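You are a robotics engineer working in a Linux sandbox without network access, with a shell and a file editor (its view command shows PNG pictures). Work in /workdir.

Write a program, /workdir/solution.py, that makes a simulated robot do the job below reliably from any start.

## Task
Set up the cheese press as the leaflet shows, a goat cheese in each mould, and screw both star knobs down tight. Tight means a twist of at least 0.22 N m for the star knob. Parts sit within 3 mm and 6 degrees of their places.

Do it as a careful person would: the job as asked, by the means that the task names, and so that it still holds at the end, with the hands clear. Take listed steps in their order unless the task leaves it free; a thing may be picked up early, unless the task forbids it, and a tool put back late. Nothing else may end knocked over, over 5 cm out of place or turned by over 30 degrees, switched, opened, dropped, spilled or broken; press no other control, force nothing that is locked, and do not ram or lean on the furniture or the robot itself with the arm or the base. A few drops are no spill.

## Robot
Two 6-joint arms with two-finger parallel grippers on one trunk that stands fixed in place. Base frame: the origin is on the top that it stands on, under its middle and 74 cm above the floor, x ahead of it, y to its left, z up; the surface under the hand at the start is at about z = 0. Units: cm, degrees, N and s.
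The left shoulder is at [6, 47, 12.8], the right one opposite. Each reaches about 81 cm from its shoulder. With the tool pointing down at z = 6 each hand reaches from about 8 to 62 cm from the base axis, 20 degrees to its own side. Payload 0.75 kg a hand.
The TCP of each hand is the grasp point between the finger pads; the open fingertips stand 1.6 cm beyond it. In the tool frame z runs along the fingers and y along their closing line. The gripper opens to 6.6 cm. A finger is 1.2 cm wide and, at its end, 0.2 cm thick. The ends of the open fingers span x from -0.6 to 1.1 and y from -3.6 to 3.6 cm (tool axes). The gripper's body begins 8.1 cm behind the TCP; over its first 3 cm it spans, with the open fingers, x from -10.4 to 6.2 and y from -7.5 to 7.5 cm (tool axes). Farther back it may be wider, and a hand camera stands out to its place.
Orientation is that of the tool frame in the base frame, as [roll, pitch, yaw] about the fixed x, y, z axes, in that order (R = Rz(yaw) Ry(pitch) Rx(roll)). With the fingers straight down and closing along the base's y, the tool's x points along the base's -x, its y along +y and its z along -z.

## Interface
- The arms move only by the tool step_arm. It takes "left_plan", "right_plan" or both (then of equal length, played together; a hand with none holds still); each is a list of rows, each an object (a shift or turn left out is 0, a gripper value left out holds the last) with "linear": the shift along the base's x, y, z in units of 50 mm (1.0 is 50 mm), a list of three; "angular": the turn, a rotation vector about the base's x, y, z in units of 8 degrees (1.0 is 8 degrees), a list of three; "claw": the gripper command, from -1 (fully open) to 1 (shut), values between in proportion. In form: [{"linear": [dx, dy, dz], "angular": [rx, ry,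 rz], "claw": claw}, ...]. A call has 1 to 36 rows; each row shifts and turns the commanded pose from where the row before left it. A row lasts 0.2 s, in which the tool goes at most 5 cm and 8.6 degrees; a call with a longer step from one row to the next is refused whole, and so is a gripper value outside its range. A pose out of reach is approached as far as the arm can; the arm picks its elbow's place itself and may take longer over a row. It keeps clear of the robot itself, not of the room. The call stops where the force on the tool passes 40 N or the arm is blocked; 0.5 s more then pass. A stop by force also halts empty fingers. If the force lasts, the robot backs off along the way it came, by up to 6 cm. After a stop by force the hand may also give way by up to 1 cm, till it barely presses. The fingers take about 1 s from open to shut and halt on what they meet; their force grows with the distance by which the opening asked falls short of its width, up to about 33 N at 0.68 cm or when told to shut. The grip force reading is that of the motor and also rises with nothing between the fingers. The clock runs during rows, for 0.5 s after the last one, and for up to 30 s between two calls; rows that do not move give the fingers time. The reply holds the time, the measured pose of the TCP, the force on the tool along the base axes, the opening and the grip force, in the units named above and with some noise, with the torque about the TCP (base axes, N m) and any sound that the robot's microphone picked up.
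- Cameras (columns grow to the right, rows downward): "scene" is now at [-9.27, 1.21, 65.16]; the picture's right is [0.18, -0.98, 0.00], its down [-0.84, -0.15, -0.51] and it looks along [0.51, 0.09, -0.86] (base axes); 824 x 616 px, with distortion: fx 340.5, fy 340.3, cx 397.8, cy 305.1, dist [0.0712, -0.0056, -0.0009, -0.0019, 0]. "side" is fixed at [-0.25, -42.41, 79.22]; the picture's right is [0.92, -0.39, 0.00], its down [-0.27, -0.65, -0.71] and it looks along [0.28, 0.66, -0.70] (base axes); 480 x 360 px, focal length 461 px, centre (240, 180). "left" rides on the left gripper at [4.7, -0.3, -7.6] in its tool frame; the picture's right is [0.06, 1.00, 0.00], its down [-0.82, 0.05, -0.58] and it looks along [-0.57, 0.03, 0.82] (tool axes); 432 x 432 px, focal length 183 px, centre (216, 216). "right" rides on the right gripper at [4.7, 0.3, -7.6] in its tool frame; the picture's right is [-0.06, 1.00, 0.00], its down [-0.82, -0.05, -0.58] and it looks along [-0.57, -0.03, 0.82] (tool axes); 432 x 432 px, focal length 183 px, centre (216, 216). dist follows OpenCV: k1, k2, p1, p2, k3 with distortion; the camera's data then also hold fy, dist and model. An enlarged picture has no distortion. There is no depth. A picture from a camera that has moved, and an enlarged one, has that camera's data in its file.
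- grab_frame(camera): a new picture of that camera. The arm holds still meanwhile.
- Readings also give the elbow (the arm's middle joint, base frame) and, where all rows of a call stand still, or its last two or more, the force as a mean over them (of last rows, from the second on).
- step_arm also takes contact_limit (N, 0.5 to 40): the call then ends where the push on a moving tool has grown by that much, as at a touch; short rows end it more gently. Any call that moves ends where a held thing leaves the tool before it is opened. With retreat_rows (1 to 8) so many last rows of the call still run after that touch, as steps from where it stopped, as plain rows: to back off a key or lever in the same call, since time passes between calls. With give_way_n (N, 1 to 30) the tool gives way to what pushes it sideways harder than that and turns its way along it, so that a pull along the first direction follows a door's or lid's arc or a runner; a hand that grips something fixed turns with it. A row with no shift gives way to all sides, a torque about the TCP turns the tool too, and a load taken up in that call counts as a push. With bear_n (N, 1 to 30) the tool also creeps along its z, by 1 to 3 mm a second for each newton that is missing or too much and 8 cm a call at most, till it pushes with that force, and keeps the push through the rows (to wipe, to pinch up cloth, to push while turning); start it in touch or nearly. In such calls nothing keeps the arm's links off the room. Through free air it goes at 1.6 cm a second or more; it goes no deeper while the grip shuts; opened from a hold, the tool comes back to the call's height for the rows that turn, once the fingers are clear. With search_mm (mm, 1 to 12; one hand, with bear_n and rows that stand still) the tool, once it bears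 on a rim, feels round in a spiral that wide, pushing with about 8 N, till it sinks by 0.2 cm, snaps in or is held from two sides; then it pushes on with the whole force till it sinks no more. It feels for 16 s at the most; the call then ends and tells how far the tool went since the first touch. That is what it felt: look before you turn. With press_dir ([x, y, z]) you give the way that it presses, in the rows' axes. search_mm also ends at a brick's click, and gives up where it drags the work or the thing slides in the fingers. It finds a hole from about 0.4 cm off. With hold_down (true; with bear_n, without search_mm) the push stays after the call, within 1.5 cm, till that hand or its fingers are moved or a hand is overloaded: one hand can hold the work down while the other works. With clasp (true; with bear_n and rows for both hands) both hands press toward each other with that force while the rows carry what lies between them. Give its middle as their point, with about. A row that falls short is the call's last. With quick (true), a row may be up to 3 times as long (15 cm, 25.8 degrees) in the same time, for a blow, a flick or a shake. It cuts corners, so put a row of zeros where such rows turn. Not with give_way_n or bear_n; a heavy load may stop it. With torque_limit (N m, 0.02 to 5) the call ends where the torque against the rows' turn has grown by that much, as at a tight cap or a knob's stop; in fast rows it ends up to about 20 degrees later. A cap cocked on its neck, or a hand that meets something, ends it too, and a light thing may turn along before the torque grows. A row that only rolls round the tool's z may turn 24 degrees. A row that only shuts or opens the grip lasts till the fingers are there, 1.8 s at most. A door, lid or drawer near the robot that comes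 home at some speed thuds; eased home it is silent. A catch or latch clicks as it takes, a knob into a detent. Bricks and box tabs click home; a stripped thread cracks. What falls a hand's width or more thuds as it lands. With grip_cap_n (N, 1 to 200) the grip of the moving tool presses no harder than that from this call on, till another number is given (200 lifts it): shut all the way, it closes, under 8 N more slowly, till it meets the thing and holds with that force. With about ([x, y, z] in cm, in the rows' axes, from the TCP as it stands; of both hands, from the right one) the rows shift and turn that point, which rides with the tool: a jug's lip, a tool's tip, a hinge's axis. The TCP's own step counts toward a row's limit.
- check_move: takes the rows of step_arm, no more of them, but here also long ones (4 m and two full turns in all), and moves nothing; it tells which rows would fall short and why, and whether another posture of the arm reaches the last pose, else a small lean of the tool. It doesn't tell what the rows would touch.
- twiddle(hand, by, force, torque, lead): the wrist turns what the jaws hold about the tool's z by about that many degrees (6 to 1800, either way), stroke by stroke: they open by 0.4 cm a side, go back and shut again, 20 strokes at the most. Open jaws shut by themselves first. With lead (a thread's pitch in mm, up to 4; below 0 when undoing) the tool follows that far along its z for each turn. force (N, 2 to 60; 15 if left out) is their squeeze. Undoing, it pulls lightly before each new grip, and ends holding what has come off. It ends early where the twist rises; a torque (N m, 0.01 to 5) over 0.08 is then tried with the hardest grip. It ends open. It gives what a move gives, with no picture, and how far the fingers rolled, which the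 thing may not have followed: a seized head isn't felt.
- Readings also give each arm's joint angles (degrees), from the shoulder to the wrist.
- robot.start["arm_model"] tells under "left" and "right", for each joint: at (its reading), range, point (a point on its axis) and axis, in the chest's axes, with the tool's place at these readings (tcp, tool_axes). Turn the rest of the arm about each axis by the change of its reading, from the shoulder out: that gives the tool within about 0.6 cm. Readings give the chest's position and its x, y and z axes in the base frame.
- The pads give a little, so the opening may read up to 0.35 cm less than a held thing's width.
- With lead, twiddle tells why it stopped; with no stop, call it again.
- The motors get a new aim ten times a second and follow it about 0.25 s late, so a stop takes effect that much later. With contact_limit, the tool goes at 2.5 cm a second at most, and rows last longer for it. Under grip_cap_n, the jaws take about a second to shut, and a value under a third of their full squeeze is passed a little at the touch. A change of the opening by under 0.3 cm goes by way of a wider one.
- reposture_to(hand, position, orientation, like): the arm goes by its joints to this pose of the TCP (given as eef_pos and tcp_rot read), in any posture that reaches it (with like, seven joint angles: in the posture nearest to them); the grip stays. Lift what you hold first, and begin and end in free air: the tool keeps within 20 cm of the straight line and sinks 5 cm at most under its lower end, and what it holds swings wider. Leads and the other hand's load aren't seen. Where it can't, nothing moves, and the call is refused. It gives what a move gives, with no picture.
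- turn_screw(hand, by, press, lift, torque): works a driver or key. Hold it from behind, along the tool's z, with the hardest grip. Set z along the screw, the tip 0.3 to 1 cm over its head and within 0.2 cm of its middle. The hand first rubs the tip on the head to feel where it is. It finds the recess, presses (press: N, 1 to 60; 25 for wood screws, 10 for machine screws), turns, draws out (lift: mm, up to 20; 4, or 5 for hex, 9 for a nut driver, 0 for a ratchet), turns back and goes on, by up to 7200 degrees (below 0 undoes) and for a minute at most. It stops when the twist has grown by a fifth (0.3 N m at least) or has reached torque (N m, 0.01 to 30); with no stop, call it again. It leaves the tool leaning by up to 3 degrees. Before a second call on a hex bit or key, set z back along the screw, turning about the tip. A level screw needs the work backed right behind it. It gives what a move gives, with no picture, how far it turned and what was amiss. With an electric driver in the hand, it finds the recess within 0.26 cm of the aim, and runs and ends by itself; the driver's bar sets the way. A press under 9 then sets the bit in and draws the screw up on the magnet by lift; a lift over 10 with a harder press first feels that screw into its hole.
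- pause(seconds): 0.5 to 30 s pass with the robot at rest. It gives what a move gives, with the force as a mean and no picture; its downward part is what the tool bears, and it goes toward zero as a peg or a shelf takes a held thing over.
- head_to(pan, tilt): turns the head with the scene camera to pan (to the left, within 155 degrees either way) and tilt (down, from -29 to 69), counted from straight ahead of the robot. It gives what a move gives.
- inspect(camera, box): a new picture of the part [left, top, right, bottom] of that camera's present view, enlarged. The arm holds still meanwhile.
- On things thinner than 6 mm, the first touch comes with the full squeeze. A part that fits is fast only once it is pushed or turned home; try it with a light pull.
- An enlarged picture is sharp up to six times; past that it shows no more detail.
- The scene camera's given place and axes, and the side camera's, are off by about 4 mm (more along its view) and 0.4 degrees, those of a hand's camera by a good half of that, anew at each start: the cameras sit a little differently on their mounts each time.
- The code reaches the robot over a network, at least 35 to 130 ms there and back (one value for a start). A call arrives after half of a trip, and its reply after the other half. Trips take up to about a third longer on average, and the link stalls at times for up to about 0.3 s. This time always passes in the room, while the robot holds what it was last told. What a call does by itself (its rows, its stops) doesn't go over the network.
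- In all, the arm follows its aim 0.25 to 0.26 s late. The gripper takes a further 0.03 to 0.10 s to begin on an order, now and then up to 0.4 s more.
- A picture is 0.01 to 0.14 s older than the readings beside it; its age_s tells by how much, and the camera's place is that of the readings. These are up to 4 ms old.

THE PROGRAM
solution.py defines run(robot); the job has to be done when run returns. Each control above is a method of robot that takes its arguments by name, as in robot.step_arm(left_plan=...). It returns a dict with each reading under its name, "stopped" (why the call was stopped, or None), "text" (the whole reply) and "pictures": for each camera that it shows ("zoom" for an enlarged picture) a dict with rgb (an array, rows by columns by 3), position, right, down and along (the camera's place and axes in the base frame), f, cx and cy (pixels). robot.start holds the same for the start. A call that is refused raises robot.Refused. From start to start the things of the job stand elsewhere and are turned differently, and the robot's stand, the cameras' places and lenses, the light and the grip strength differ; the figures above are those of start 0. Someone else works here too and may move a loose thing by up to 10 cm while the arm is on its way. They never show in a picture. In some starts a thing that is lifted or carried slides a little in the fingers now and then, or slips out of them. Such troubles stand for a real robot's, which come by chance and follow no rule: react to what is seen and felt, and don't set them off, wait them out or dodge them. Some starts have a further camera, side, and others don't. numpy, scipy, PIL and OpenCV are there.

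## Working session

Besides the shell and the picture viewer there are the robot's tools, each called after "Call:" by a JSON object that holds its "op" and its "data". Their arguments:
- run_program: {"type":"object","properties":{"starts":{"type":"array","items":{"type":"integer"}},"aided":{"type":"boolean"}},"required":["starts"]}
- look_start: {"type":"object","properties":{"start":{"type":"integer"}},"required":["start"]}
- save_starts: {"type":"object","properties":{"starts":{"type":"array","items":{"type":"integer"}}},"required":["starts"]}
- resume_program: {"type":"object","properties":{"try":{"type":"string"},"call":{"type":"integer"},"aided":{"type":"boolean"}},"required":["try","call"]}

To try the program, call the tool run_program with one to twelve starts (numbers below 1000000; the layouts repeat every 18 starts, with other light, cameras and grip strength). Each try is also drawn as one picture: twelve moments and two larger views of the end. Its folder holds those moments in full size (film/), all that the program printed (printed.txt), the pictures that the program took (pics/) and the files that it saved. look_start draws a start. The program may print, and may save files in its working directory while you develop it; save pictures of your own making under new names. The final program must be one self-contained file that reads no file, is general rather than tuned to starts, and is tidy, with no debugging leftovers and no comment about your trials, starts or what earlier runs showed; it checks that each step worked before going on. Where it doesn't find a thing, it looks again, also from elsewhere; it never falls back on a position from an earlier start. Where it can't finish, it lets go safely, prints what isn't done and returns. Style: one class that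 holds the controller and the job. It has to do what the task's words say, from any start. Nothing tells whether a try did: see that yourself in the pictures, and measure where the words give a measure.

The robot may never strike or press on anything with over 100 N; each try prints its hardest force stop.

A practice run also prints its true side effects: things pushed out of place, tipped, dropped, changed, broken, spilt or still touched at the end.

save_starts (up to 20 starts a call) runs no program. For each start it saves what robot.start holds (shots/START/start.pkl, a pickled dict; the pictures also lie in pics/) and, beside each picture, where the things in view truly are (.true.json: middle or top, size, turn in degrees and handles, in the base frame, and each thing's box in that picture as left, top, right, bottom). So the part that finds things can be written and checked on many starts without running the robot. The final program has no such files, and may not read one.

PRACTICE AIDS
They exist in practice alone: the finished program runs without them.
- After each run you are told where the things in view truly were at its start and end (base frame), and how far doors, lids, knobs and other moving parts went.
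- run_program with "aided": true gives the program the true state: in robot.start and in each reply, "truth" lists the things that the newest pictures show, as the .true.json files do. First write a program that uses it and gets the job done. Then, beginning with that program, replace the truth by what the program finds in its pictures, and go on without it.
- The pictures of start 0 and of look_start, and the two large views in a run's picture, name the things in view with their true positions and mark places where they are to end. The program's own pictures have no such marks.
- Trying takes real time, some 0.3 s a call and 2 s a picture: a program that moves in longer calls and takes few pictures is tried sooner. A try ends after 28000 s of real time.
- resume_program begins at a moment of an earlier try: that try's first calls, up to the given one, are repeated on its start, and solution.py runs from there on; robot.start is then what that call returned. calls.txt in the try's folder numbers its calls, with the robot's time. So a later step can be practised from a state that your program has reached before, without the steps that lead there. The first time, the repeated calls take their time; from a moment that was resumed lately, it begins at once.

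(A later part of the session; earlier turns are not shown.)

```bash
cd /workdir; cat src/a2_find.py
```

```text
# ---------------------------------------------------------------- finding parts anywhere on the table

CELL = 0.25
TABLE = np.stack(np.meshgrid(np.arange(0, 64, CELL), np.arange(-38, 62, CELL), [0], indexing='ij'), -1)[:, :, 0]
# Colours against the table's, in log units: brightness, red over green, yellow over blue.
HUE_AXES = np.float32([(1 / 6, 1 / 6, 1 / 6), (1, -1, 0), (0.5, 0.5, -1)])
HUES = {'table': (0, 0, 0), 'wood': (-0.12, 0.16, 0.24), 'teal': (-0.15, -0.5, -0.43), 'grey': (-0.33, -0.07, -0.15),
        'cream': (0.18, -0.05, 0.05), 'yellow': (-0.1, 0.11, 0.55), 'red': (-0.33, 0.54, 0.16),
        'blue': (-0.18, -0.29, -0.49)}
# For each kind, in the order of search: its colour, and the height at which that fills its footprint.
LOOKS = {'base': ('wood', BASE_TOP), 'plate': ('teal', 1), 'bar': ('wood', 1.2), 'board': ('blue', 1),
         'mould': ('grey', 5.6), 'cheese': ('cream', 3.8), 'follower': ('yellow', 0.75), 'spring': ('red', 1.8),
         'knob': ('grey', 1.9), 'collar': ('grey', 0.5)}
# The tilts in which a lost part of each kind is looked for.
TILTS = {'mould': (0, 22, 45, 68, 90, 115, 180), 'cheese': (0, 22, 45, 68, 90), 'follower': (0, 25, 50, 85, 113, 150),
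         'spring': (0, 35, 65, 90), 'collar': (0, 25, 55, 90), 'knob': (0, 25, 50, 90, 150, 180)}


def beside(part, points):
    """For each solid of a part and each point, the level distance between them, and the solids' tops."""
    gaps, tops = [], []
    for s in SHAPES[part.kind]:
        if not s.solid:
            continue
        corners = put(part.T, rims(s))
        tops.append(corners[:, 2].max())
        if s.r and abs(part.T[2, 2]) > 0.999:
            gaps.append(np.linalg.norm(points[..., :2] - corners[:, :2].mean(0), axis=-1) - s.r)
            continue
        x, y = part.T[:2, 2 if s.r else 0]
        axes = np.array([(x, -y), (y, x)]) / np.hypot(x, y)
        Q, corners = points[..., :2] @ axes, corners[:, :2] @ axes
        gaps.append(np.linalg.norm(Q - np.clip(Q, corners.min(0), corners.max(0)), axis=-1))
    return np.array(gaps), np.array(tops)


def part_points(kind):
    return np.vstack([rims(s)[::1 if s.half else 3] * (k, k, 1) for s in SHAPES[kind] if s.solid for k in (0.5, 1)])


def lowest(part):
    return put(part.T, part_points(part.kind))[:, 2].min()


def overlaps(a, b):
    """Whether two parts would fill the same space."""
    for p, q in ((a, b), (b, a)):
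        points = put(p.T, rims(SHAPES[p.kind][0]) * (0.8, 0.8, 1))
        gaps, tops = beside(q, points)
        if ((gaps < 0.01) & (tops[:, None] > points[:, 2].min() + 0.3)).any() and lowest(q) < points[:, 2].max() - 0.3:
            return True
    return False


def stand(part, others):
    """Sets a part on the board where it is over it, else on the table."""
    raised = any(o.kind == 'board' and beside(o, part.T[:3, 3])[0][0] < 0.01 for o in others)
    part.T[2, 3] = raised * height('board')


def silhouette(view, clouds, grow=0):
    """The pixels that lie between the points of any of these clouds."""
    inside = np.zeros_like(view.free)
    for points in clouds:
        points = points[(points - view.T[:3, 3]) @ view.T[:3, 2] > 1]
        if len(points):
            hull = cv2.convexHull(np.clip(project(view, points), -9000, 9000).astype(np.int32))
            cv2.fillConvexPoly(inside, hull, 1)
            cv2.polylines(inside, [hull], True, 1, 1 + 2 * int(grow))
    return inside > 0


def clouds_of(parts):
    return [put(p.T, rims(s)) for p in parts for s in SHAPES[p.kind] if s.solid]


def cover(view, clouds):
    """Marks what lies between the points of each cloud as hidden."""
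    view.free[silhouette(view, clouds, 1 + view.f / 160)] = 0


def colour_map(view, kind):
    """How likely each pixel of a view of the table is to show the kind's colour."""
    if view.hues is None:
        view.hues = cv2.resize(view.log, None, fx=0.5, fy=0.5, interpolation=cv2.INTER_AREA) @ HUE_AXES.T
        pixels = project(view, TABLE[::3, ::3]) / 2
        shown = in_view(view, 2 * pixels, 0)
        if shown.sum() > 100:
            view.hues -= np.median(sample(view.hues, pixels)[shown], 0)
            hues = sample(view.hues, pixels)[shown]
            bare = (np.abs(hues) < (0.2, 0.05, 0.06)).all(1)
            a, b, c = np.linalg.lstsq(np.c_[pixels[shown], np.ones(len(hues))][bare], hues[bare, 0], rcond=None)[0]
            v, u = np.indices(view.hues.shape[:2])
            view.hues[..., 0] -= a * u + b * v + c
    votes = {name: 1 / (((view.hues - np.float32(hue)) ** 2).sum(2) + 0.002) ** 2 for name, hue in HUES.items()}
    return cv2.resize(votes[LOOKS[kind][0]] / sum(votes.values()), view.free.shape[::-1])


def stencil(kind, yaw):
    """Weights that sum a map over the kind's footprint, less a band around it."""
    solid = SHAPES[kind][0]
    n = int(np.abs(solid.rim).max() * 1.1 / CELL) + 6
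    grid = np.stack(np.meshgrid(*[np.arange(-n, n + 1) * CELL] * 2, indexing='ij'), -1) @ pose(turn=(0, 0, yaw))[:2, :2]
    outside = (np.abs(grid) - solid.half).max(2) if solid.half else np.linalg.norm(grid, axis=2) - solid.r
    inner, band = outside < -0.1, (outside > 0.3) & (outside < 1.1)
    return np.float32(inner / inner.sum() - 0.7 * band / band.sum())


def candidates(views, maps, kind, foot):
    """The likeliest places for upright parts of this kind, with how well the views' maps fit there."""
    share, count = np.zeros((2,) + TABLE.shape[:2], np.float32)
    for view, likeness in zip(views, maps):
        pixels = project(view, TABLE + (0, 0, foot + LOOKS[kind][1]))
        shown = in_view(view, pixels, 0)
        share += shown * sample(likeness, pixels)
        count += shown
    share /= np.maximum(count, 1)
    yaws = np.arange(0, 180, 4) if SHAPES[kind][0].half else [0]
    sums = np.stack([cv2.filter2D(share, -1, stencil(kind, yaw), borderType=cv2.BORDER_CONSTANT) for yaw in yaws])
    best = sums.max(0)
    for _ in range(3 if len(yaws) > 1 else 14):
        cell = np.unravel_index(best.argmax(), best.shape)
        if best[cell] < 0.12:
            return
        yield new_part(kind, pose(TABLE[cell] + (0, 0, foot), (0, 0, yaws[sums[:, cell[0], cell[1]].argmax()]))), best[cell]
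        best[np.linalg.norm(TABLE - TABLE[cell], axis=2) < 2.5] = 0


def find_parts(views, wanted, known, least=0.6):
    """Up to the wanted number of each kind that stand on the table or the board, apart from the known parts."""
    found = []
    for kind in filter(wanted.get, LOOKS):
        around, tried = known + found, []
        maps = [colour_map(view, kind) for view in views]
        feet = (height('board'), 0) if kind == 'cheese' else (0,)
        for part, colour in (pair for foot in feet for pair in candidates(views, maps, kind, foot)):
            sure = [p for merit, p in tried if merit > 0.78]
            if len(sure) >= wanted[kind]:
                break
            if any(overlaps(part, other) for other in around + sure):
                continue
            for _ in feet:
                stand(part, around)
                match = settle_on(views, part, around + [part], 0.9, 4)
            if match > 0.4 and not any(overlaps(part, other) for other in around + sure):
                fit(views, [(part, on_table(kind, 0.3))], around + [part], reaches=(4, 2.5))
                tried.append((0.6 * part.score + 0.25 * match + 0.15 * colour, part))
        for merit, part in sorted(tried, key=lambda pair: -pair[0]):
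            room = sum(p.kind == kind for p in found) < wanted[kind] and not any(overlaps(part, p) for p in found)
            if room and merit > least - 0.15 * (kind == 'board'):
                found.append(part)
    return found


def find_leaflet(views):
    """The sheet that leans behind the parts."""
    sheet = new_part('sheet', pose((53, 14, 0), (0, -62, 0)))
    sheet.T = search(views, [sheet], [], (8, 12, 0, 0, 0, 3), sheet.T[:3, 3], 6000, 5)[0] @ sheet.T
    fit(views, [(sheet, spread((0.5, 0.5, 0), (0, 2, 1)))], reaches=(7, 5, 3))
    return sheet


def clues(view, kind, colour, known):
    """The pixels around which the view has the kind's colour, or edges, that the known parts don't account for."""
    edges = np.hypot(*(cv2.Sobel(view.log, -1, *way) / 8 for way in ((1, 0), (0, 1)))).max(2)
    alike = [p for p in known if LOOKS[p.kind][0] == LOOKS[kind][0]]
    clue = 3 * np.clip(edges / 0.02 - 0.5, 0, 1) * ~silhouette(view, clouds_of(known), 4)
    clue += colour * ~silhouette(view, clouds_of(alike), 3)
    size = SHAPES[kind][0].r * view.f / (1.15 * view.T[2, 3])
    clue = cv2.GaussianBlur(np.float32(clue * view.free * silhouette(view, [TABLE[::8, ::8].reshape(-1, 3)])), (0, 0), 0.7 * size)
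    for _ in range(4):
        v, u = np.unravel_index(clue.argmax(), clue.shape)
        if clue[v, u] > 0.15:
            yield np.array([u, v])
        cv2.circle(clue, (int(u), int(v)), int(1.3 * size), 0, -1)


def feet_at(view, pixel, kind, known):
    """The heights of the surfaces on which a part that is seen at this pixel may lie."""
    levels = np.arange(0, 13, 0.4)
    places = np.array([on_level(view, pixel, z + height(kind) / 2) for z in levels])
    under = [np.where(gaps < 1, tops[:, None], 0) for gaps, tops in (beside(p, places) for p in known)]
    under = np.vstack([0 * levels] + under)
    near = np.abs(under - levels) < 0.3
    feet = []
    for z in np.unique(under[near]):
        if not feet or z > feet[-1] + 1.5:
            feet.append(z)
    return feet


def guesses(view, kind, colour, known):
    """Poses in which a lost part may lie, each with the reach of a search around it."""
    if kind in LONG:
        colour = colour * ~silhouette(view, clouds_of(p for p in known if LOOKS[p.kind][0] == LOOKS[kind][0]))
        for foot in (0.5, 2.8, 5.6, 11):
            for part, _ in candidates([view], [colour], kind, foot):
                for tilt in itertools.product((-20, 0, 20), (-14, -7, 0, 7, 14), [0]):
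                    yield part.T @ pose(turn=tilt), (1.5, 1.5, 0, 0, 0, 4)
        return
    for pixel in clues(view, kind, colour, known):
        for foot, tilt in itertools.product(feet_at(view, pixel, kind, known), TILTS[kind]):
            for way in np.linspace(0, 360, int(15 * np.sin(np.radians(tilt))) + 1, endpoint=False):
                part = new_part(kind, pose(turn=(0, 0, way)) @ pose(turn=(0, tilt, 0)))
                middle = middle_of(part)
                yield shifted(part.T, on_level(view, pixel, foot + middle[2] - lowest(part)) - middle), (1.6, 1.6, 0, 0, 0, 0)


def find_stray(views, kind, known, more=()):
    """The best sighting of a part that may lie anywhere and in any way, also at the further poses given, and its merit."""
    best = None, 0
    for view in views:
        colour, tried = colour_map(view, kind), []
        for T, reach in [(T, (0.3, 0.3, 0, 0, 0, 0)) for T in more] + list(guesses(view, kind, colour, known)):
            part = new_part(kind, T, 'stray')
            around = [p for p in known if beside(p, T[:3, 3])[0].min() < 14] + [part]
            motion, match = search([view], [part], around, reach, middle_of(part), 250)
            part.T = motion @ T
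            tried.append((match, part, around))
        for match, part, around in sorted(tried, key=lambda trial: -trial[0])[:16]:
            fit_freely([view], part, around, 0.4)
            face = silhouette(view, clouds_of([part])) & (view.free > 0)
            merit = 0.6 * part.score + 0.15 * match + 0.25 * min(2 * colour[face].sum() / max(face.sum(), 1), 1)
            if merit > best[1] and lowest(part) > -1:
                best = part, merit
    return best
```

```bash
cd /workdir; cat src/b_arm.py
```

```text
# ---------------------------------------------------------------- the arms

JOINTS = [0, 1, 3, 4, 5, 6]
# How far an arm may differ from its readings: the joints' zeros, the sag of three joints, the arm's place and lean,
# and last a shift and turn of the tool that hold only near its present pose.
ARM_SPREAD = np.r_[[2.0, 2.0, 2.5, 3.5, 3.5, 3.5], [0.7, 1.5, 0.7], [0.5, 0.5, 0.4, 0.3, 0.3], [0.17] * 3, [0.35] * 3]


def new_arm(name, model, chest):
    axes = np.array(model['axis'], float)[JOINTS]
    tool = pose(model['tcp'])
    tool[:3, :3] = Rotation.from_matrix(np.array(model['tool_axes']).T).as_matrix()
    points = np.array(model['point'], float)[JOINTS]
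    limits = np.array(model['range'], float)[JOINTS] + (3, -3)
    limits[[2, 4], 0] = 26, 18
    return Record(name=name, axes=axes / np.linalg.norm(axes, axis=1, keepdims=True), points=points, chest=pose(chest),
                  tool=tool, at=np.array(model['at'], float)[JOINTS], limits=limits, shoulder=points[1] + chest,
                  wrist=put(inv(tool), points[4]), errors=np.zeros(len(ARM_SPREAD)),
                  doubt=np.diag(ARM_SPREAD ** 2), seen=tool, lead=np.zeros(6), mount=None, calibrated=False,
                  held=None, grip=None)


def chain(arm, q):
    """The tool's pose as it is read at these joint angles, and each joint's axis and place."""
    T, axes, points = arm.chest, [], []
    for axis, point, angle in zip(arm.axes, arm.points, q - arm.at):
        axes.append(T[:3, :3] @ axis)
        points.append(T[:3, :3] @ point + T[:3, 3])
        step = pose(turn=axis * angle)
        step[:3, 3] = point - step[:3, :3] @ point
        T = T @ step
    return T @ arm.tool, np.array(axes), np.array(points)


def loads(arm, q):
    """How heavily the arm's weight bears on each joint."""
    T, axes, points = chain(arm, q)
    levers = np.array([points[0], points[2] + points[4] - points[1], points[4], T[:3, 3], T[:3, 3], points[5]]) - points
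    return (levers[:, 0] * axes[:, 1] - levers[:, 1] * axes[:, 0]) / 30


def true_pose(arm, q=None, errors=None):
    """Where the tool truly is, now or at these joint readings."""
    q, e = arm.q if q is None else q, arm.errors if errors is None else errors
    T, _, points = chain(arm, q + e[:6] + loads(arm, q) * (0, e[6], e[7], 0, e[8], 0))
    return moved(moved(T, np.r_[e[9:14], 0], points[0]), e[14:])


def expect(arm, mount):
    """The pose of a thing that rides on the tool, how it depends on the arm's errors, and its covariance."""
    tool = true_pose(arm)
    fade = np.r_[np.ones(14), np.full(6, 0.95 * np.exp(-norm(gap(arm.seen, tool) / np.repeat((20, 90), 3))))]
    arm.doubt = arm.doubt * np.outer(fade, fade) + np.diag(ARM_SPREAD ** 2 * (1.0001 - fade ** 2))
    arm.errors = arm.errors * fade
    arm.seen, T = tool, true_pose(arm) @ mount
    H = np.stack([gap(T, true_pose(arm, errors=arm.errors + 0.01 * e) @ mount) * 100 for e in np.eye(len(fade))], 1)
    return Record(T=T, H=H, doubt=H @ arm.doubt @ H.T, mount=mount)


def learn(arm, expected, seen, doubt):
    """Updates the arm's errors from the pose in which such a thing was seen, and the covariance that is left."""
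    gain = arm.doubt @ expected.H.T @ inv(expected.doubt)
    arm.errors = arm.errors + gain @ gap(expected.T, seen)
    arm.doubt = arm.doubt - gain @ (expected.doubt - doubt) @ gain.T
    arm.seen = seen @ inv(expected.mount)
    for _ in range(2):
        arm.errors[14:] += gap(true_pose(arm), arm.seen)


def joints_for(arm, goal, q, as_read=False):
    """The joint readings, near q, that bring the tool to the goal; None where it is out of reach."""
    q = np.array(q, float)
    for _ in range(14):
        T, axes, points = chain(arm, q)
        miss = gap(T if as_read else true_pose(arm, q), goal)
        if norm(miss[:3]) < 0.003 and norm(miss[3:]) < 0.015:
            return q
        J = np.c_[np.radians(np.cross(axes, T[:3, 3] - points)), axes].T
        step = np.linalg.solve(J.T @ J + 1e-5 * np.eye(6), J.T @ miss)
        q = q + step * min(1, 30 / np.abs(step).max())
        if not as_read:
            q = np.clip(q, *arm.limits.T)
    return None


def facing_down(place, yaw):
    return pose(place, (0, 0, yaw)) @ pose(turn=(0, 180, 0))


def posture_for(arm, goal):
    """A first guess at the joint angles for a pose with the fingers pointing down."""
    way = put(goal, arm.wrist) - arm.shoulder
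    heading = np.degrees(np.arctan2(way[1], way[0]))
    q = np.array([heading * arm.axes[0, 2], 10, 80, 0, 90, wrap(yaw_of(goal) - heading - 180) * -arm.axes[0, 2]])
    return q


def straight_yaw(arm, place):
    """The yaw of a part at this place that the hand faces with its wrist not rolled."""
    way = place - arm.shoulder
    yaw = np.degrees(np.arctan2(way[1], way[0]))
    goal = facing_down(place + (0, 0, 4), yaw)
    q = joints_for(arm, goal, posture_for(arm, goal))
    return yaw if q is None else yaw + q[5] * arm.axes[0, 2]


def strain(arm, tool, rise):
    """How awkward a pose is: for the stretch that it takes above it, the wrist's roll and the arm's own turret."""
    wrist = put(tool, arm.wrist) - arm.shoulder
    stretch, roll = norm(wrist + (0, 0, rise)), abs(posture_for(arm, tool)[5])
    tip = norm((tool[:3, 3] - arm.shoulder)[:2])
    room = min(tip - 12.4, 0.63 * tip + 0.37 * norm(wrist[:2]) - 13.7) - 0.07 * min(roll, 60)
    return (max(stretch - 52, 0) / 4) ** 2 + 99 * (stretch > 60) + (roll / 110) ** 4 + 3 * max(1.5 - room, 0) ** 2


def play_of(arm, q):
    """By how much each joint trails its command through friction, and how far the arm's weight takes it beyond."""
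    lever = norm((chain(arm, q)[0][:3, 3] - arm.shoulder)[:2])
    return np.array([0.12, 0.017 * lever, 0.4, 0.09, 0.15, 0.07]), loads(arm, q) * (0, 0.5, 0.43, 1.25, 1.15, 0)


def forearm(arm, q):
    """Points along the underside of the forearm."""
    points = chain(arm, q)[2]
    return (np.linspace(points[4], points[2], 12)[:8, None] + [(-2, 0, -3), (2, 0, -3), (0, -2, -3), (0, 2, -3)]).reshape(-1, 3)


# ---------------------------------------------------------------- the hand and the room that it needs

TIP, PAD_X = 1.55, 0.3
# Cross-sections of a finger in the tool frame: z, least and greatest x, thickness.
FINGER = np.array([(-7.4, -2.3, 2.9, 2.6), (-5.5, -2.3, 2.9, 2.6), (-3.4, -1.2, 2.7, 1.9), (-1.0, -0.7, 1.7, 1.1),
                   (TIP, -0.25, 0.9, 0.22)])


def slab(x0, x1, y, front, back):
    """Points on the front and back of a box in the tool frame."""
    return [(u, v, z) for z, pitch in ((front, 1), (back, 2.5)) for u in np.linspace(x0, x1, int((x1 - x0) / pitch) + 2)
            for v in np.linspace(-y, y, int(2 * y / pitch) + 2)]


BODY = np.array(slab(-3.3, 3.3, 3.9, -7.4, -11) + slab(-2.45, 2.45, 7.4, -7.4, -11) + slab(3.4, 6.3, 0.99, -6.6, -9)
                + slab(-11.2, -3.3, 2.45, -9.3, -15) + slab(-2.9, 2.9, 2.9, -15, -20))


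def finger_points(opening, side, z):
    x0, x1, thick = (np.interp(z, FINGER[:, 0], column) for column in FINGER[:, 1:].T)
    return np.vstack([np.c_[x, side * (opening / 2 + y), z] for x in (x0, (x0 + x1) / 2, x1) for y in (0 * thick, thick)])


def hand_points(opening):
    z = np.linspace(FINGER[0, 0], TIP, 12)
    return np.vstack([BODY, finger_points(opening, -1, z), finger_points(opening, 1, z)])


def mask_hand(view, opening):
    """Marks what the fingers and their rail cover in a view whose world is the tool's frame."""
    rail = np.array([(-6, y, z) for z in (-5.6, -7.3) for y in (-15, 15)])
    cover(view, [rail] + [finger_points(opening, side, FINGER[1:, 0]) for side in (-1, 1)])


def mask_arm(view, arm):
    """Marks what an arm covers."""
    joints, cube = chain(arm, arm.q)[2][[1, 2, 4]], np.array(list(itertools.product((-3, 3), repeat=3)))
    links = [np.vstack([a + cube, b + cube]) for a, b in zip(joints, joints[1:])]
    cover(view, links + [put(true_pose(arm), hand_points(arm.opening))])


def clearances(points, parts):
    """For each solid of the parts and each set of points, how far they are apart. Height above counts threefold."""
    rows = []
    for part in parts:
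        gaps, tops = beside(part, points)
        room = np.hypot(np.maximum(gaps, 0), 3 * np.maximum(points[..., 2] - tops[:, None, None], 0)).min(2)
        rows.append(room.min(0) if part.kind == 'leaflet' else room)
    return np.vstack(rows)


def lifts(points, parts, margin):
    """By how much each set of points has to rise to pass over the table and the parts."""
    need = 1.0 - points[..., 2]
    for part in parts:
        gaps, tops = beside(part, points)
        need = np.maximum(need, np.where(gaps < margin, tops[:, None, None] + 1.4 - points[..., 2], 0).max(0))
    return np.maximum(need.max(1), 0)


def arch(heights):
    """The lowest curve without dips that lies over these heights."""
    n = len(heights)
    curve = np.array(heights, float)
    for i in range(n):
        for j in range(i + 2, n):
            curve[i:j + 1] = np.maximum(curve[i:j + 1], np.linspace(heights[i], heights[j], j - i + 1))
    return curve


# For each kind: its width between the pads, and the heights above its foot of the fingertips and of the pinch.
GRIPS = {'plate': (6.2, 0.5, 0.8), 'mould': (5.2, 3.9, 4.7), 'cheese': (4.3, 2.8, 3.3), 'follower': (1.7, 2.1, 2.9),
         'bar': (3.4, 0.3, 0.9), 'collar': (2.8, 0.12, 0.45), 'spring': (1.8, 1.6, 2.4), 'knob': (3.8, 1.0, 1.8)}


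def grip_of(kind, lean, side=0):
    """The tool's pose in the frame of a part that it holds, leaning about the closing line and sideways."""
    _, tips, pinch = GRIPS[kind]
    pad = 0 if kind == 'knob' else PAD_X + 0.4 * (lean > 0)
    T = pose((0, 0, pinch), (side, 0, 0)) @ pose(turn=(0, 180 + lean, 0)) @ pose((-pad, 0, pinch - tips - TIP))
    ends = put(T, [(x, y * GRIPS[kind][0] / 2, TIP) for x in FINGER[-1, 1:3] for y in (-1, 1)])
    return shifted(T, (0, 0, tips - ends[:, 2].min()))


def upright(T, place):
    """The pose at this place that stands upright and faces the way that T does."""
    return pose(place, (0, 0, yaw_of(T)))
```

```bash
cd /workdir; sed -n 1,330p src/c_job.py
```

```text
# ---------------------------------------------------------------- the job

PARK = {'left': (30, 49, 28), 'right': (32, -40, 28)}
OVERVIEWS = {'left': [(28, 26, 25), (24, 36, 24), (34, 22, 24)], 'right': [(27, -10, 25), (22, -16, 25), (32, -16, 24)]}
WANTED = dict(base=1, plate=1, bar=1, board=1, mould=3, cheese=3, follower=3, spring=2, knob=2, collar=4)
SQUEEZE = dict(plate=25, mould=14, cheese=5, follower=20, bar=33, collar=20, spring=14, knob=20)
LONG = ('plate', 'bar')
SWEEP, TIGHT = 165, 0.3


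class Mishap(Exception):
    """A step didn't go as planned."""


def new_slot(kind, on, x, z, mouth, drop=0.1):
    """A place for a part: at x and z on another one. It is entered at the height mouth, and let go at drop."""
    return Record(kind=kind, on=on, T=pose((x, 0, z)), mouth=mouth, drop=drop, part=None, rehearsal=None)


def new_slots():
    """The leaflet's steps in their order."""
    base = new_slot('base', None, 0, 0, 0)
    plate = new_slot('plate', base, 0, 2.4, 0.4)
    moulds = [new_slot('mould', plate, k * POCKET_X, 0.42, 0.68) for k in (1, 0, -1)]
    slots = [base, plate] + moulds
    slots += [new_slot('cheese', mould, 0, 0.4, 5.2) for mould in moulds]
    slots += [new_slot('follower', mould, 0, 4.2, 1.4, 0.2) for mould in moulds]
    z = 11.0
    for kind, thickness in (('bar', 1.6), ('collar', 0.8), ('spring', 3.6), ('collar', 0.8), ('knob', 0)):
        slots += [new_slot(kind, base, k * ROD_X, z, ROD_TOP - z) for k in ((0,) if kind == 'bar' else (1, -1))]
        z += thickness
    return slots


def seat_of(slot):
    return slot.T if slot.on is None else upright(slot.on.part.T, slot.on.part.T[:3, 3]) @ slot.T


def drop_for(slot, grip):
    """How far over its seat a part is let go: the fingertips stay clear of the seat, and of a mould's rim."""
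    tips = put(grip, [(x, 0, TIP) for x in FINGER[-1, 1:3]])[:, 2].min()
    return max(slot.drop, 0.2 - tips + slot.mouth * (slot.kind == 'cheese'))


def gape_for(kind):
    return min(GRIPS[kind][0] + (0.9 if kind == 'bar' else 1.4), OPEN)


def rise_for(kind):
    """How far above its grip the hand is when the fingertips are just clear of the part."""
    return SHAPES[kind][0].z1 + 0.7 - GRIPS[kind][1] if kind == 'plate' else height(kind) + 0.7 - GRIPS[kind][1]


class CheesePress:
    """Moves the arms, keeps track of the parts and builds the press."""

    def __init__(self, robot):
        self.robot = robot
        self.arms = [new_arm(name, robot.start['arm_model'][name], robot.start['chest position']) for name in PARK]
        self.slots = new_slots()
        self.parts = []
        self.fixtures = [new_part('turret', pose((*arm.shoulder[:2], 0))) for arm in self.arms] + [new_part('trunk', pose())]
        self.head_error = np.eye(4)
        self.failures = []
        self.note(robot.start)

    # ------------------------------------------------------------ moving

    def note(self, reply):
        """Takes over the readings of a reply."""
        for arm in self.arms:
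            tool = pose(reply[arm.name + '_eef_pos'])
            tool[:3, :3] = Rotation.from_euler('xyz', reply[arm.name + '_tcp_rot'], degrees=True).as_matrix()
            rough = np.array(reply[arm.name + '_joint angles'])[JOINTS]
            fine = joints_for(arm, tool, rough, as_read=True)
            arm.q = rough if fine is None else fine
            arm.opening = reply[arm.name + '_opening']
            if arm.held:
                arm.held.T = true_pose(arm) @ inv(arm.grip)
        return reply

    def step(self, arm, rows, **options):
        reply = self.note(self.robot.step_arm(**{arm.name + '_plan': rows}, **options))
        if reply['stopped']:
            arm.lead = np.zeros(6)
            raise Mishap(f'the {arm.name} arm was stopped: {reply["stopped"]}')
        return reply

    def play(self, arm, path, touching=False):
        """Leads the arm through these joint readings; the commands run ahead by the joints' friction and sag."""
        half, sag = play_of(arm, arm.q)
        q, lead = arm.q, arm.lead
        last, rows = chain(arm, q + lead + sag)[0], []
        for target in path:
            half, sag = play_of(arm, target)
            q, lead = target, np.clip(np.clip(lead, -half, half) + (target - q) * half / 0.04, -half, half)
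            aim = chain(arm, q + lead + sag)[0]
            way = gap(last, aim)
            n = int(max(norm(way[:3]) / 3.5, norm(way[3:]) / 8)) + 1
            rows += [{'linear': (way[:3] / 5 / n).tolist(), 'angular': (way[3:] / 8 / n).tolist()}] * n
            last = aim
        q0, lead0 = arm.q, arm.lead  # DBG
        for k in range(0, len(rows), 36):
            self.step(arm, rows[k:k + 36])
        self.record(arm, q0, lead0, q, lead, len(rows), touching)  # DBG
        arm.lead = q + lead - arm.q
        if not touching:
            arm.lead = np.clip(arm.lead, -half, half)

    def line(self, arm, goal):
        """The joint readings along the straight way to a pose."""
        start, path = true_pose(arm), [arm.q]
        way = gap(start, goal)
        n = int(max(norm(way[:3]) / 1.2, norm(way[3:]) / 6)) + 1
        for k in range(1, n + 1):
            path.append(joints_for(arm, moved(start, way * k / n), path[-1]))
            if path[-1] is None:
                raise Mishap(f'the {arm.name} arm is at the end of its reach')
        return path[1:]

    def steer(self, arm, goal, within=0.15):
        """Goes straight to a pose, and corrects till the fingertips and what they hold are that near their places."""
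        points = np.array([(0, y * arm.opening / 2, TIP) for y in (-1, 1)])
        if arm.held:
            points = put(inv(arm.grip), np.c_[SHAPES[arm.held.kind][0].rim, 0 * SHAPES[arm.held.kind][0].rim[:, 0]])
        for k in range(8):
            miss = np.linalg.norm((put(goal, points) - put(true_pose(arm), points)) * (1, 1, 0.5), axis=1).max()
            if miss < within * (1 + 0.1 * k):
                break
            self.play(arm, self.line(arm, goal))
        self.log('    steer', k, 'miss %.2f' % miss)  # DBG

    def lower(self, arm, goal, pace):
        """Lowers the hand in short steps to a pose. It gives the height that is left where something holds it up."""
        left = true_pose(arm)[2, 3] - goal[2, 3]
        for z in np.linspace(left, 0, int(abs(left) / pace) + 2)[1:]:
            for touching in (True, False):
                self.play(arm, self.line(arm, shifted(goal, (0, 0, z))), touching)
                left = true_pose(arm)[2, 3] - goal[2, 3]
                self.log('      lower %.2f' % z, gap(shifted(goal, (0, 0, z)), true_pose(arm)), self.robot.last[arm.name + '_contact_force'])  # DBG
                if left - z < 0.15:
                    break
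                arm.lead = np.clip(arm.lead, -play_of(arm, arm.q)[0], play_of(arm, arm.q)[0])
            else:
                break
        return left

    def rise(self, arm, by):
        self.play(arm, self.line(arm, shifted(true_pose(arm), (0, 0, by))))

    def standing(self):
        return [p for p in self.parts if p.state != 'held']

    def obstacles(self, but=None):
        return [p for p in self.standing() + self.fixtures if p is not but]

    def route(self, arm, start, end):
        """Joint readings that lead from start to end over all that lies between; None if the arm can't rise so far."""
        bulk = hand_points(arm.opening)
        if arm.held:
            bulk = np.vstack([bulk, put(inv(arm.grip), part_points(arm.held.kind))])
        postures = np.linspace(start, end, int((np.abs(end - start) / (3, 3, 3, 6, 6, 7)).max()) + 3)
        tools = [true_pose(arm, q) for q in postures]
        need = np.pad(lifts(np.array([put(T, bulk) for T in tools]), self.obstacles(), 1.5), 1)
        heights = arch(np.max([need[:-2], need[1:-1], need[2:]], 0))
        up, down = (np.linspace(0, h, int(h / 1.5) + 2)[1:] if h else [] for h in heights[[0, -1]])
        stops = [(0, h) for h in up] + list(enumerate(heights)) + [(-1, heights[-1] - h) for h in [0, *down]]
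        path = []
        for k, h in stops:
            path.append(joints_for(arm, shifted(tools[k], (0, 0, h)), postures[k]) if h else postures[k])
            if path[-1] is None:
                return None
        return path

    def travel(self, arm, goal):
        """Takes the hand through free air to a pose."""
        end = joints_for(arm, goal, posture_for(arm, goal))
        if end is None:
            raise Mishap(f'the {arm.name} arm is at the end of its reach')
        path = self.route(arm, arm.q, end)
        ends = [(true_pose(arm), arm.q), (goal, end)]
        for far, angle, (T, q) in itertools.product((7, 14), range(0, 360, 45), ends):
            if path:
                break
            via = joints_for(arm, shifted(T, put(pose(turn=(0, 0, angle)), (far, 0, 0))), q)
            legs = via is not None and (self.route(arm, arm.q, via), self.route(arm, via, end))
            path = legs and all(legs) and legs[0] + legs[1]
            self.log('    via', far, angle, bool(path))  # DBG
        if not path:
            raise Mishap(f'no way is free for the {arm.name} arm')
        self.play(arm, path)

    def park(self, arm):
        if norm(true_pose(arm)[:3, 3] - PARK[arm.name]) > 4:
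            self.travel(arm, facing_down(PARK[arm.name], 0))

    def set_gape(self, arm, opening):
        self.step(arm, [{'claw': 1 - 2 * opening / OPEN}])

    # ------------------------------------------------------------ seeing

    def picture(self, camera, middle, size):
        box = [round(float(m + side * s / 2)) for side in (-1, 1) for m, s in zip(middle, size)]
        return new_view(self.robot.inspect(camera=camera, box=box)['pictures']['zoom'])

    def scene_views(self, aims, zoom):
        whole = new_view(self.robot.grab_frame(camera='scene')['pictures']['scene'])
        size = np.array(whole.free.shape[::-1])
        half = size / zoom / 2
        views = [self.picture('scene', np.clip(project(whole, aim), half, size - half), 2 * half) for aim in aims]
        for view in views:
            view.T = self.head_error @ view.T
        return views

    def missing(self):
        return {kind: n - sum(p.kind == kind for p in self.parts) for kind, n in WANTED.items()}

    def survey(self):
        """Finds all the parts with the head's camera."""
        for arm in self.arms:
            self.park(arm)
        self.note(self.robot.head_to(pan=12, tilt=56))
        views = self.scene_views([(30, 31, 3), (30, -3, 3)], 2.9)
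        before = views[0].T
        if not self.parts:
            self.parts = find_parts(views, WANTED, [], 0.45)

        def fit_all(camera, reaches):
            standing = self.standing()
            fit(views, [(p, on_table(p.kind, 0.5 * (p.state == 'loose'))) for p in standing], self.parts, camera, reaches)
        known = self.slots[0].part is not None
        fit_all([0.3 * known, 0.3 * known, 0.6, 0.4, 0.4, 0.3 * known], (7, 5, 4, 3, 2))
        self.parts = [p for p in self.parts if p.state != 'loose' or p.score > 0.65]
        self.parts += find_parts(views, self.missing(), self.parts)
        fit_all([0.1 * known, 0.1 * known, 0.3, 0.2, 0.2, 0.1 * known], (3, 2))
        self.head_error = views[0].T @ inv(before) @ self.head_error
        self.log('survey', {k: n for k, n in self.missing().items() if n}, ' '.join('%s(%.1f,%.1f):%.2f' % (p.kind[:3], *p.T[:2, 3], p.score) for p in self.parts))  # DBG
        self.draw(views, self.parts)  # DBG
        if not known:
            base, = (p for p in self.parts if p.kind == 'base')
            base.T = upright(pose(turn=(0, 0, wrap(yaw_of(base.T) + 90, 180) - 90)), base.T[:3, 3])
            base.state, self.slots[0].part = 'anchor', base
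            edge = max(put(p.T, part_points(p.kind))[:, 0].max() for p in self.parts)
            self.fixtures.append(new_part('leaflet', pose((edge + 1.3, 0, 0))))

    def look_from_head(self, arm):
        """Corrects the hand's pose by how the head's camera shows the long part that it holds over the press."""
        part, base = arm.held, self.slots[0].part
        views = self.scene_views([(part.T[:3, 3] + base.T[:3, 3]) / 2], 3.6)
        press = [(p, np.zeros(6)) for p in self.parts if p.state in ('anchor', 'set')]
        fit(views, press, self.parts, camera=[0.15, 0.15, 0.1, 0.1, 0.1, 0.15], reaches=(5, 3, 2))
        before = part.T
        fit(views, [(part, np.array([0.06, 0.2, 0.06, 0.15, 0.05, 0.2]))], self.parts, reaches=(6, 4, 3, 2))
        self.log('   head', gap(before, part.T), round(base.score, 2), round(part.score, 2))  # DBG
        self.draw(views, self.parts)  # DBG
        if base.score < 0.3:
            raise Mishap('the base is not where it was')
        if part.score > 0.4:
            arm.local = gap(model_pose(arm, arm.q, arm.errors), part.T @ arm.grip)

    def hand_views(self, arm, aim=None):
        """The hand camera's whole picture and an enlarged part around the aim, with the tool's frame as their world."""
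        views = [self.picture(arm.name, (216, 216), (432, 432))]
        if arm.mount is None:
            arm.mount = inv(chain(arm, arm.q)[0]) @ views[0].T
        views[0].T = arm.mount
        if aim is not None:
            middle = np.clip(project(views[0], put(inv(true_pose(arm)), aim)), 80, 352)
            views.append(self.picture(arm.name, middle, (160, 160)))
            views[1].T = arm.mount
        return views

    def calibrate(self, arm):
        """Learns from the open fingers where the camera sits, and from the parts below where the hand is."""
        self.set_gape(arm, OPEN)
        for place in OVERVIEWS[arm.name]:
            self.travel(arm, facing_down(place, -40 if arm.name == 'left' else 50))
            view, = self.hand_views(arm)
            fingers, trials = new_part('fingers', pose(turn=(90, 0, 0))), []
            for step in itertools.product((-0.4, 0.4), (-0.3, 0.3), (-0.4, 0.4)):
                view.T = shifted(arm.mount, step)
                view.T = inv(search(view, [fingers], [], (0.45, 0.35, 0.45, 0, 0, 0), np.zeros(3), leads=2)[0]) @ view.T
                fit([view], [(fingers, np.zeros(6))], camera=[0.2, 0.2, 0.2, 0, 0, 0])
                trials.append((fingers.score, view.T))
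            score, mount = max(trials, key=lambda trial: trial[0])
            self.log('mount', arm.name, gap(arm.mount, mount), round(score, 2))  # DBG
            if score > 0.7:
                arm.mount = mount
                self.look(arm)
                arm.calibrated = True
                return
        raise Mishap(f'the {arm.name} camera does not show the fingers clearly')

    def look_in_hand(self, arm, views):
        """Corrects the held part's place in the fingers, and marks what it covers in the views."""
        stayed, slid = (new_part(arm.held.kind, inv(arm.grip)) for _ in range(2))
        slid.T = search(views[0], [slid], [slid], (0.7, 0, 0.7, 0, 8, 0), np.array([PAD_X, 0, 1]), 1500, 4)[0] @ slid.T
        for part in (stayed, slid):
            fit(views, [(part, np.array([0.2, 0.05, 0.2, 0.7, 3, 0.5]))], [part])
        part = slid if slid.score > stayed.score + 0.08 else stayed
        self.log('    in hand', gap(inv(arm.grip), part.T), round(stayed.score, 2), round(slid.score, 2), round(part.shown))  # DBG
        self.draw(views, [part])  # DBG
        if part.score > 0.5:
            arm.grip = inv(part.T)
        for view in views:
            mask_part(view, new_part(part.kind, inv(arm.grip)))

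    def place_camera(self, views, expected, marks, wide):
        """Fits the views' camera to the parts that they show; gives the share of the outlines that was found."""
        view = views[0]
        view.T = expected
        reach = (0, 0, 0, 8, 8, 8) if wide else (0.9, 0.9, 0.6, 0, 0, 0)
        view.T = inv(search(view, marks, marks, reach, view.T[:3, 3], 4000 if wide else 800, 3)[0]) @ view.T
        fixed = [(p, np.zeros(6)) for p in marks]
        if wide:
            fit([view], fixed, marks, camera=[1, 1, 1, 2, 2, 2], reaches=(7, 5, 4))
        fit([view], fixed, marks, camera=[0.4, 0.4, 0.4, 0.7, 0.7, 0.7], reaches=(5, 4, 3))
        for other in views:
            other.T = view.T
        return sum(p.score * p.shown for p in marks) / max(sum(p.shown for p in marks), 12)

    def look(self, arm, focus=None, aim=None):
        """Looks with the hand's camera: corrects the hand's pose, the held part's and those of the parts near by."""
        views = self.hand_views(arm, aim)
        for view in views:
            mask_hand(view, arm.opening)
        if arm.held:
            self.look_in_hand(arm, views)
```

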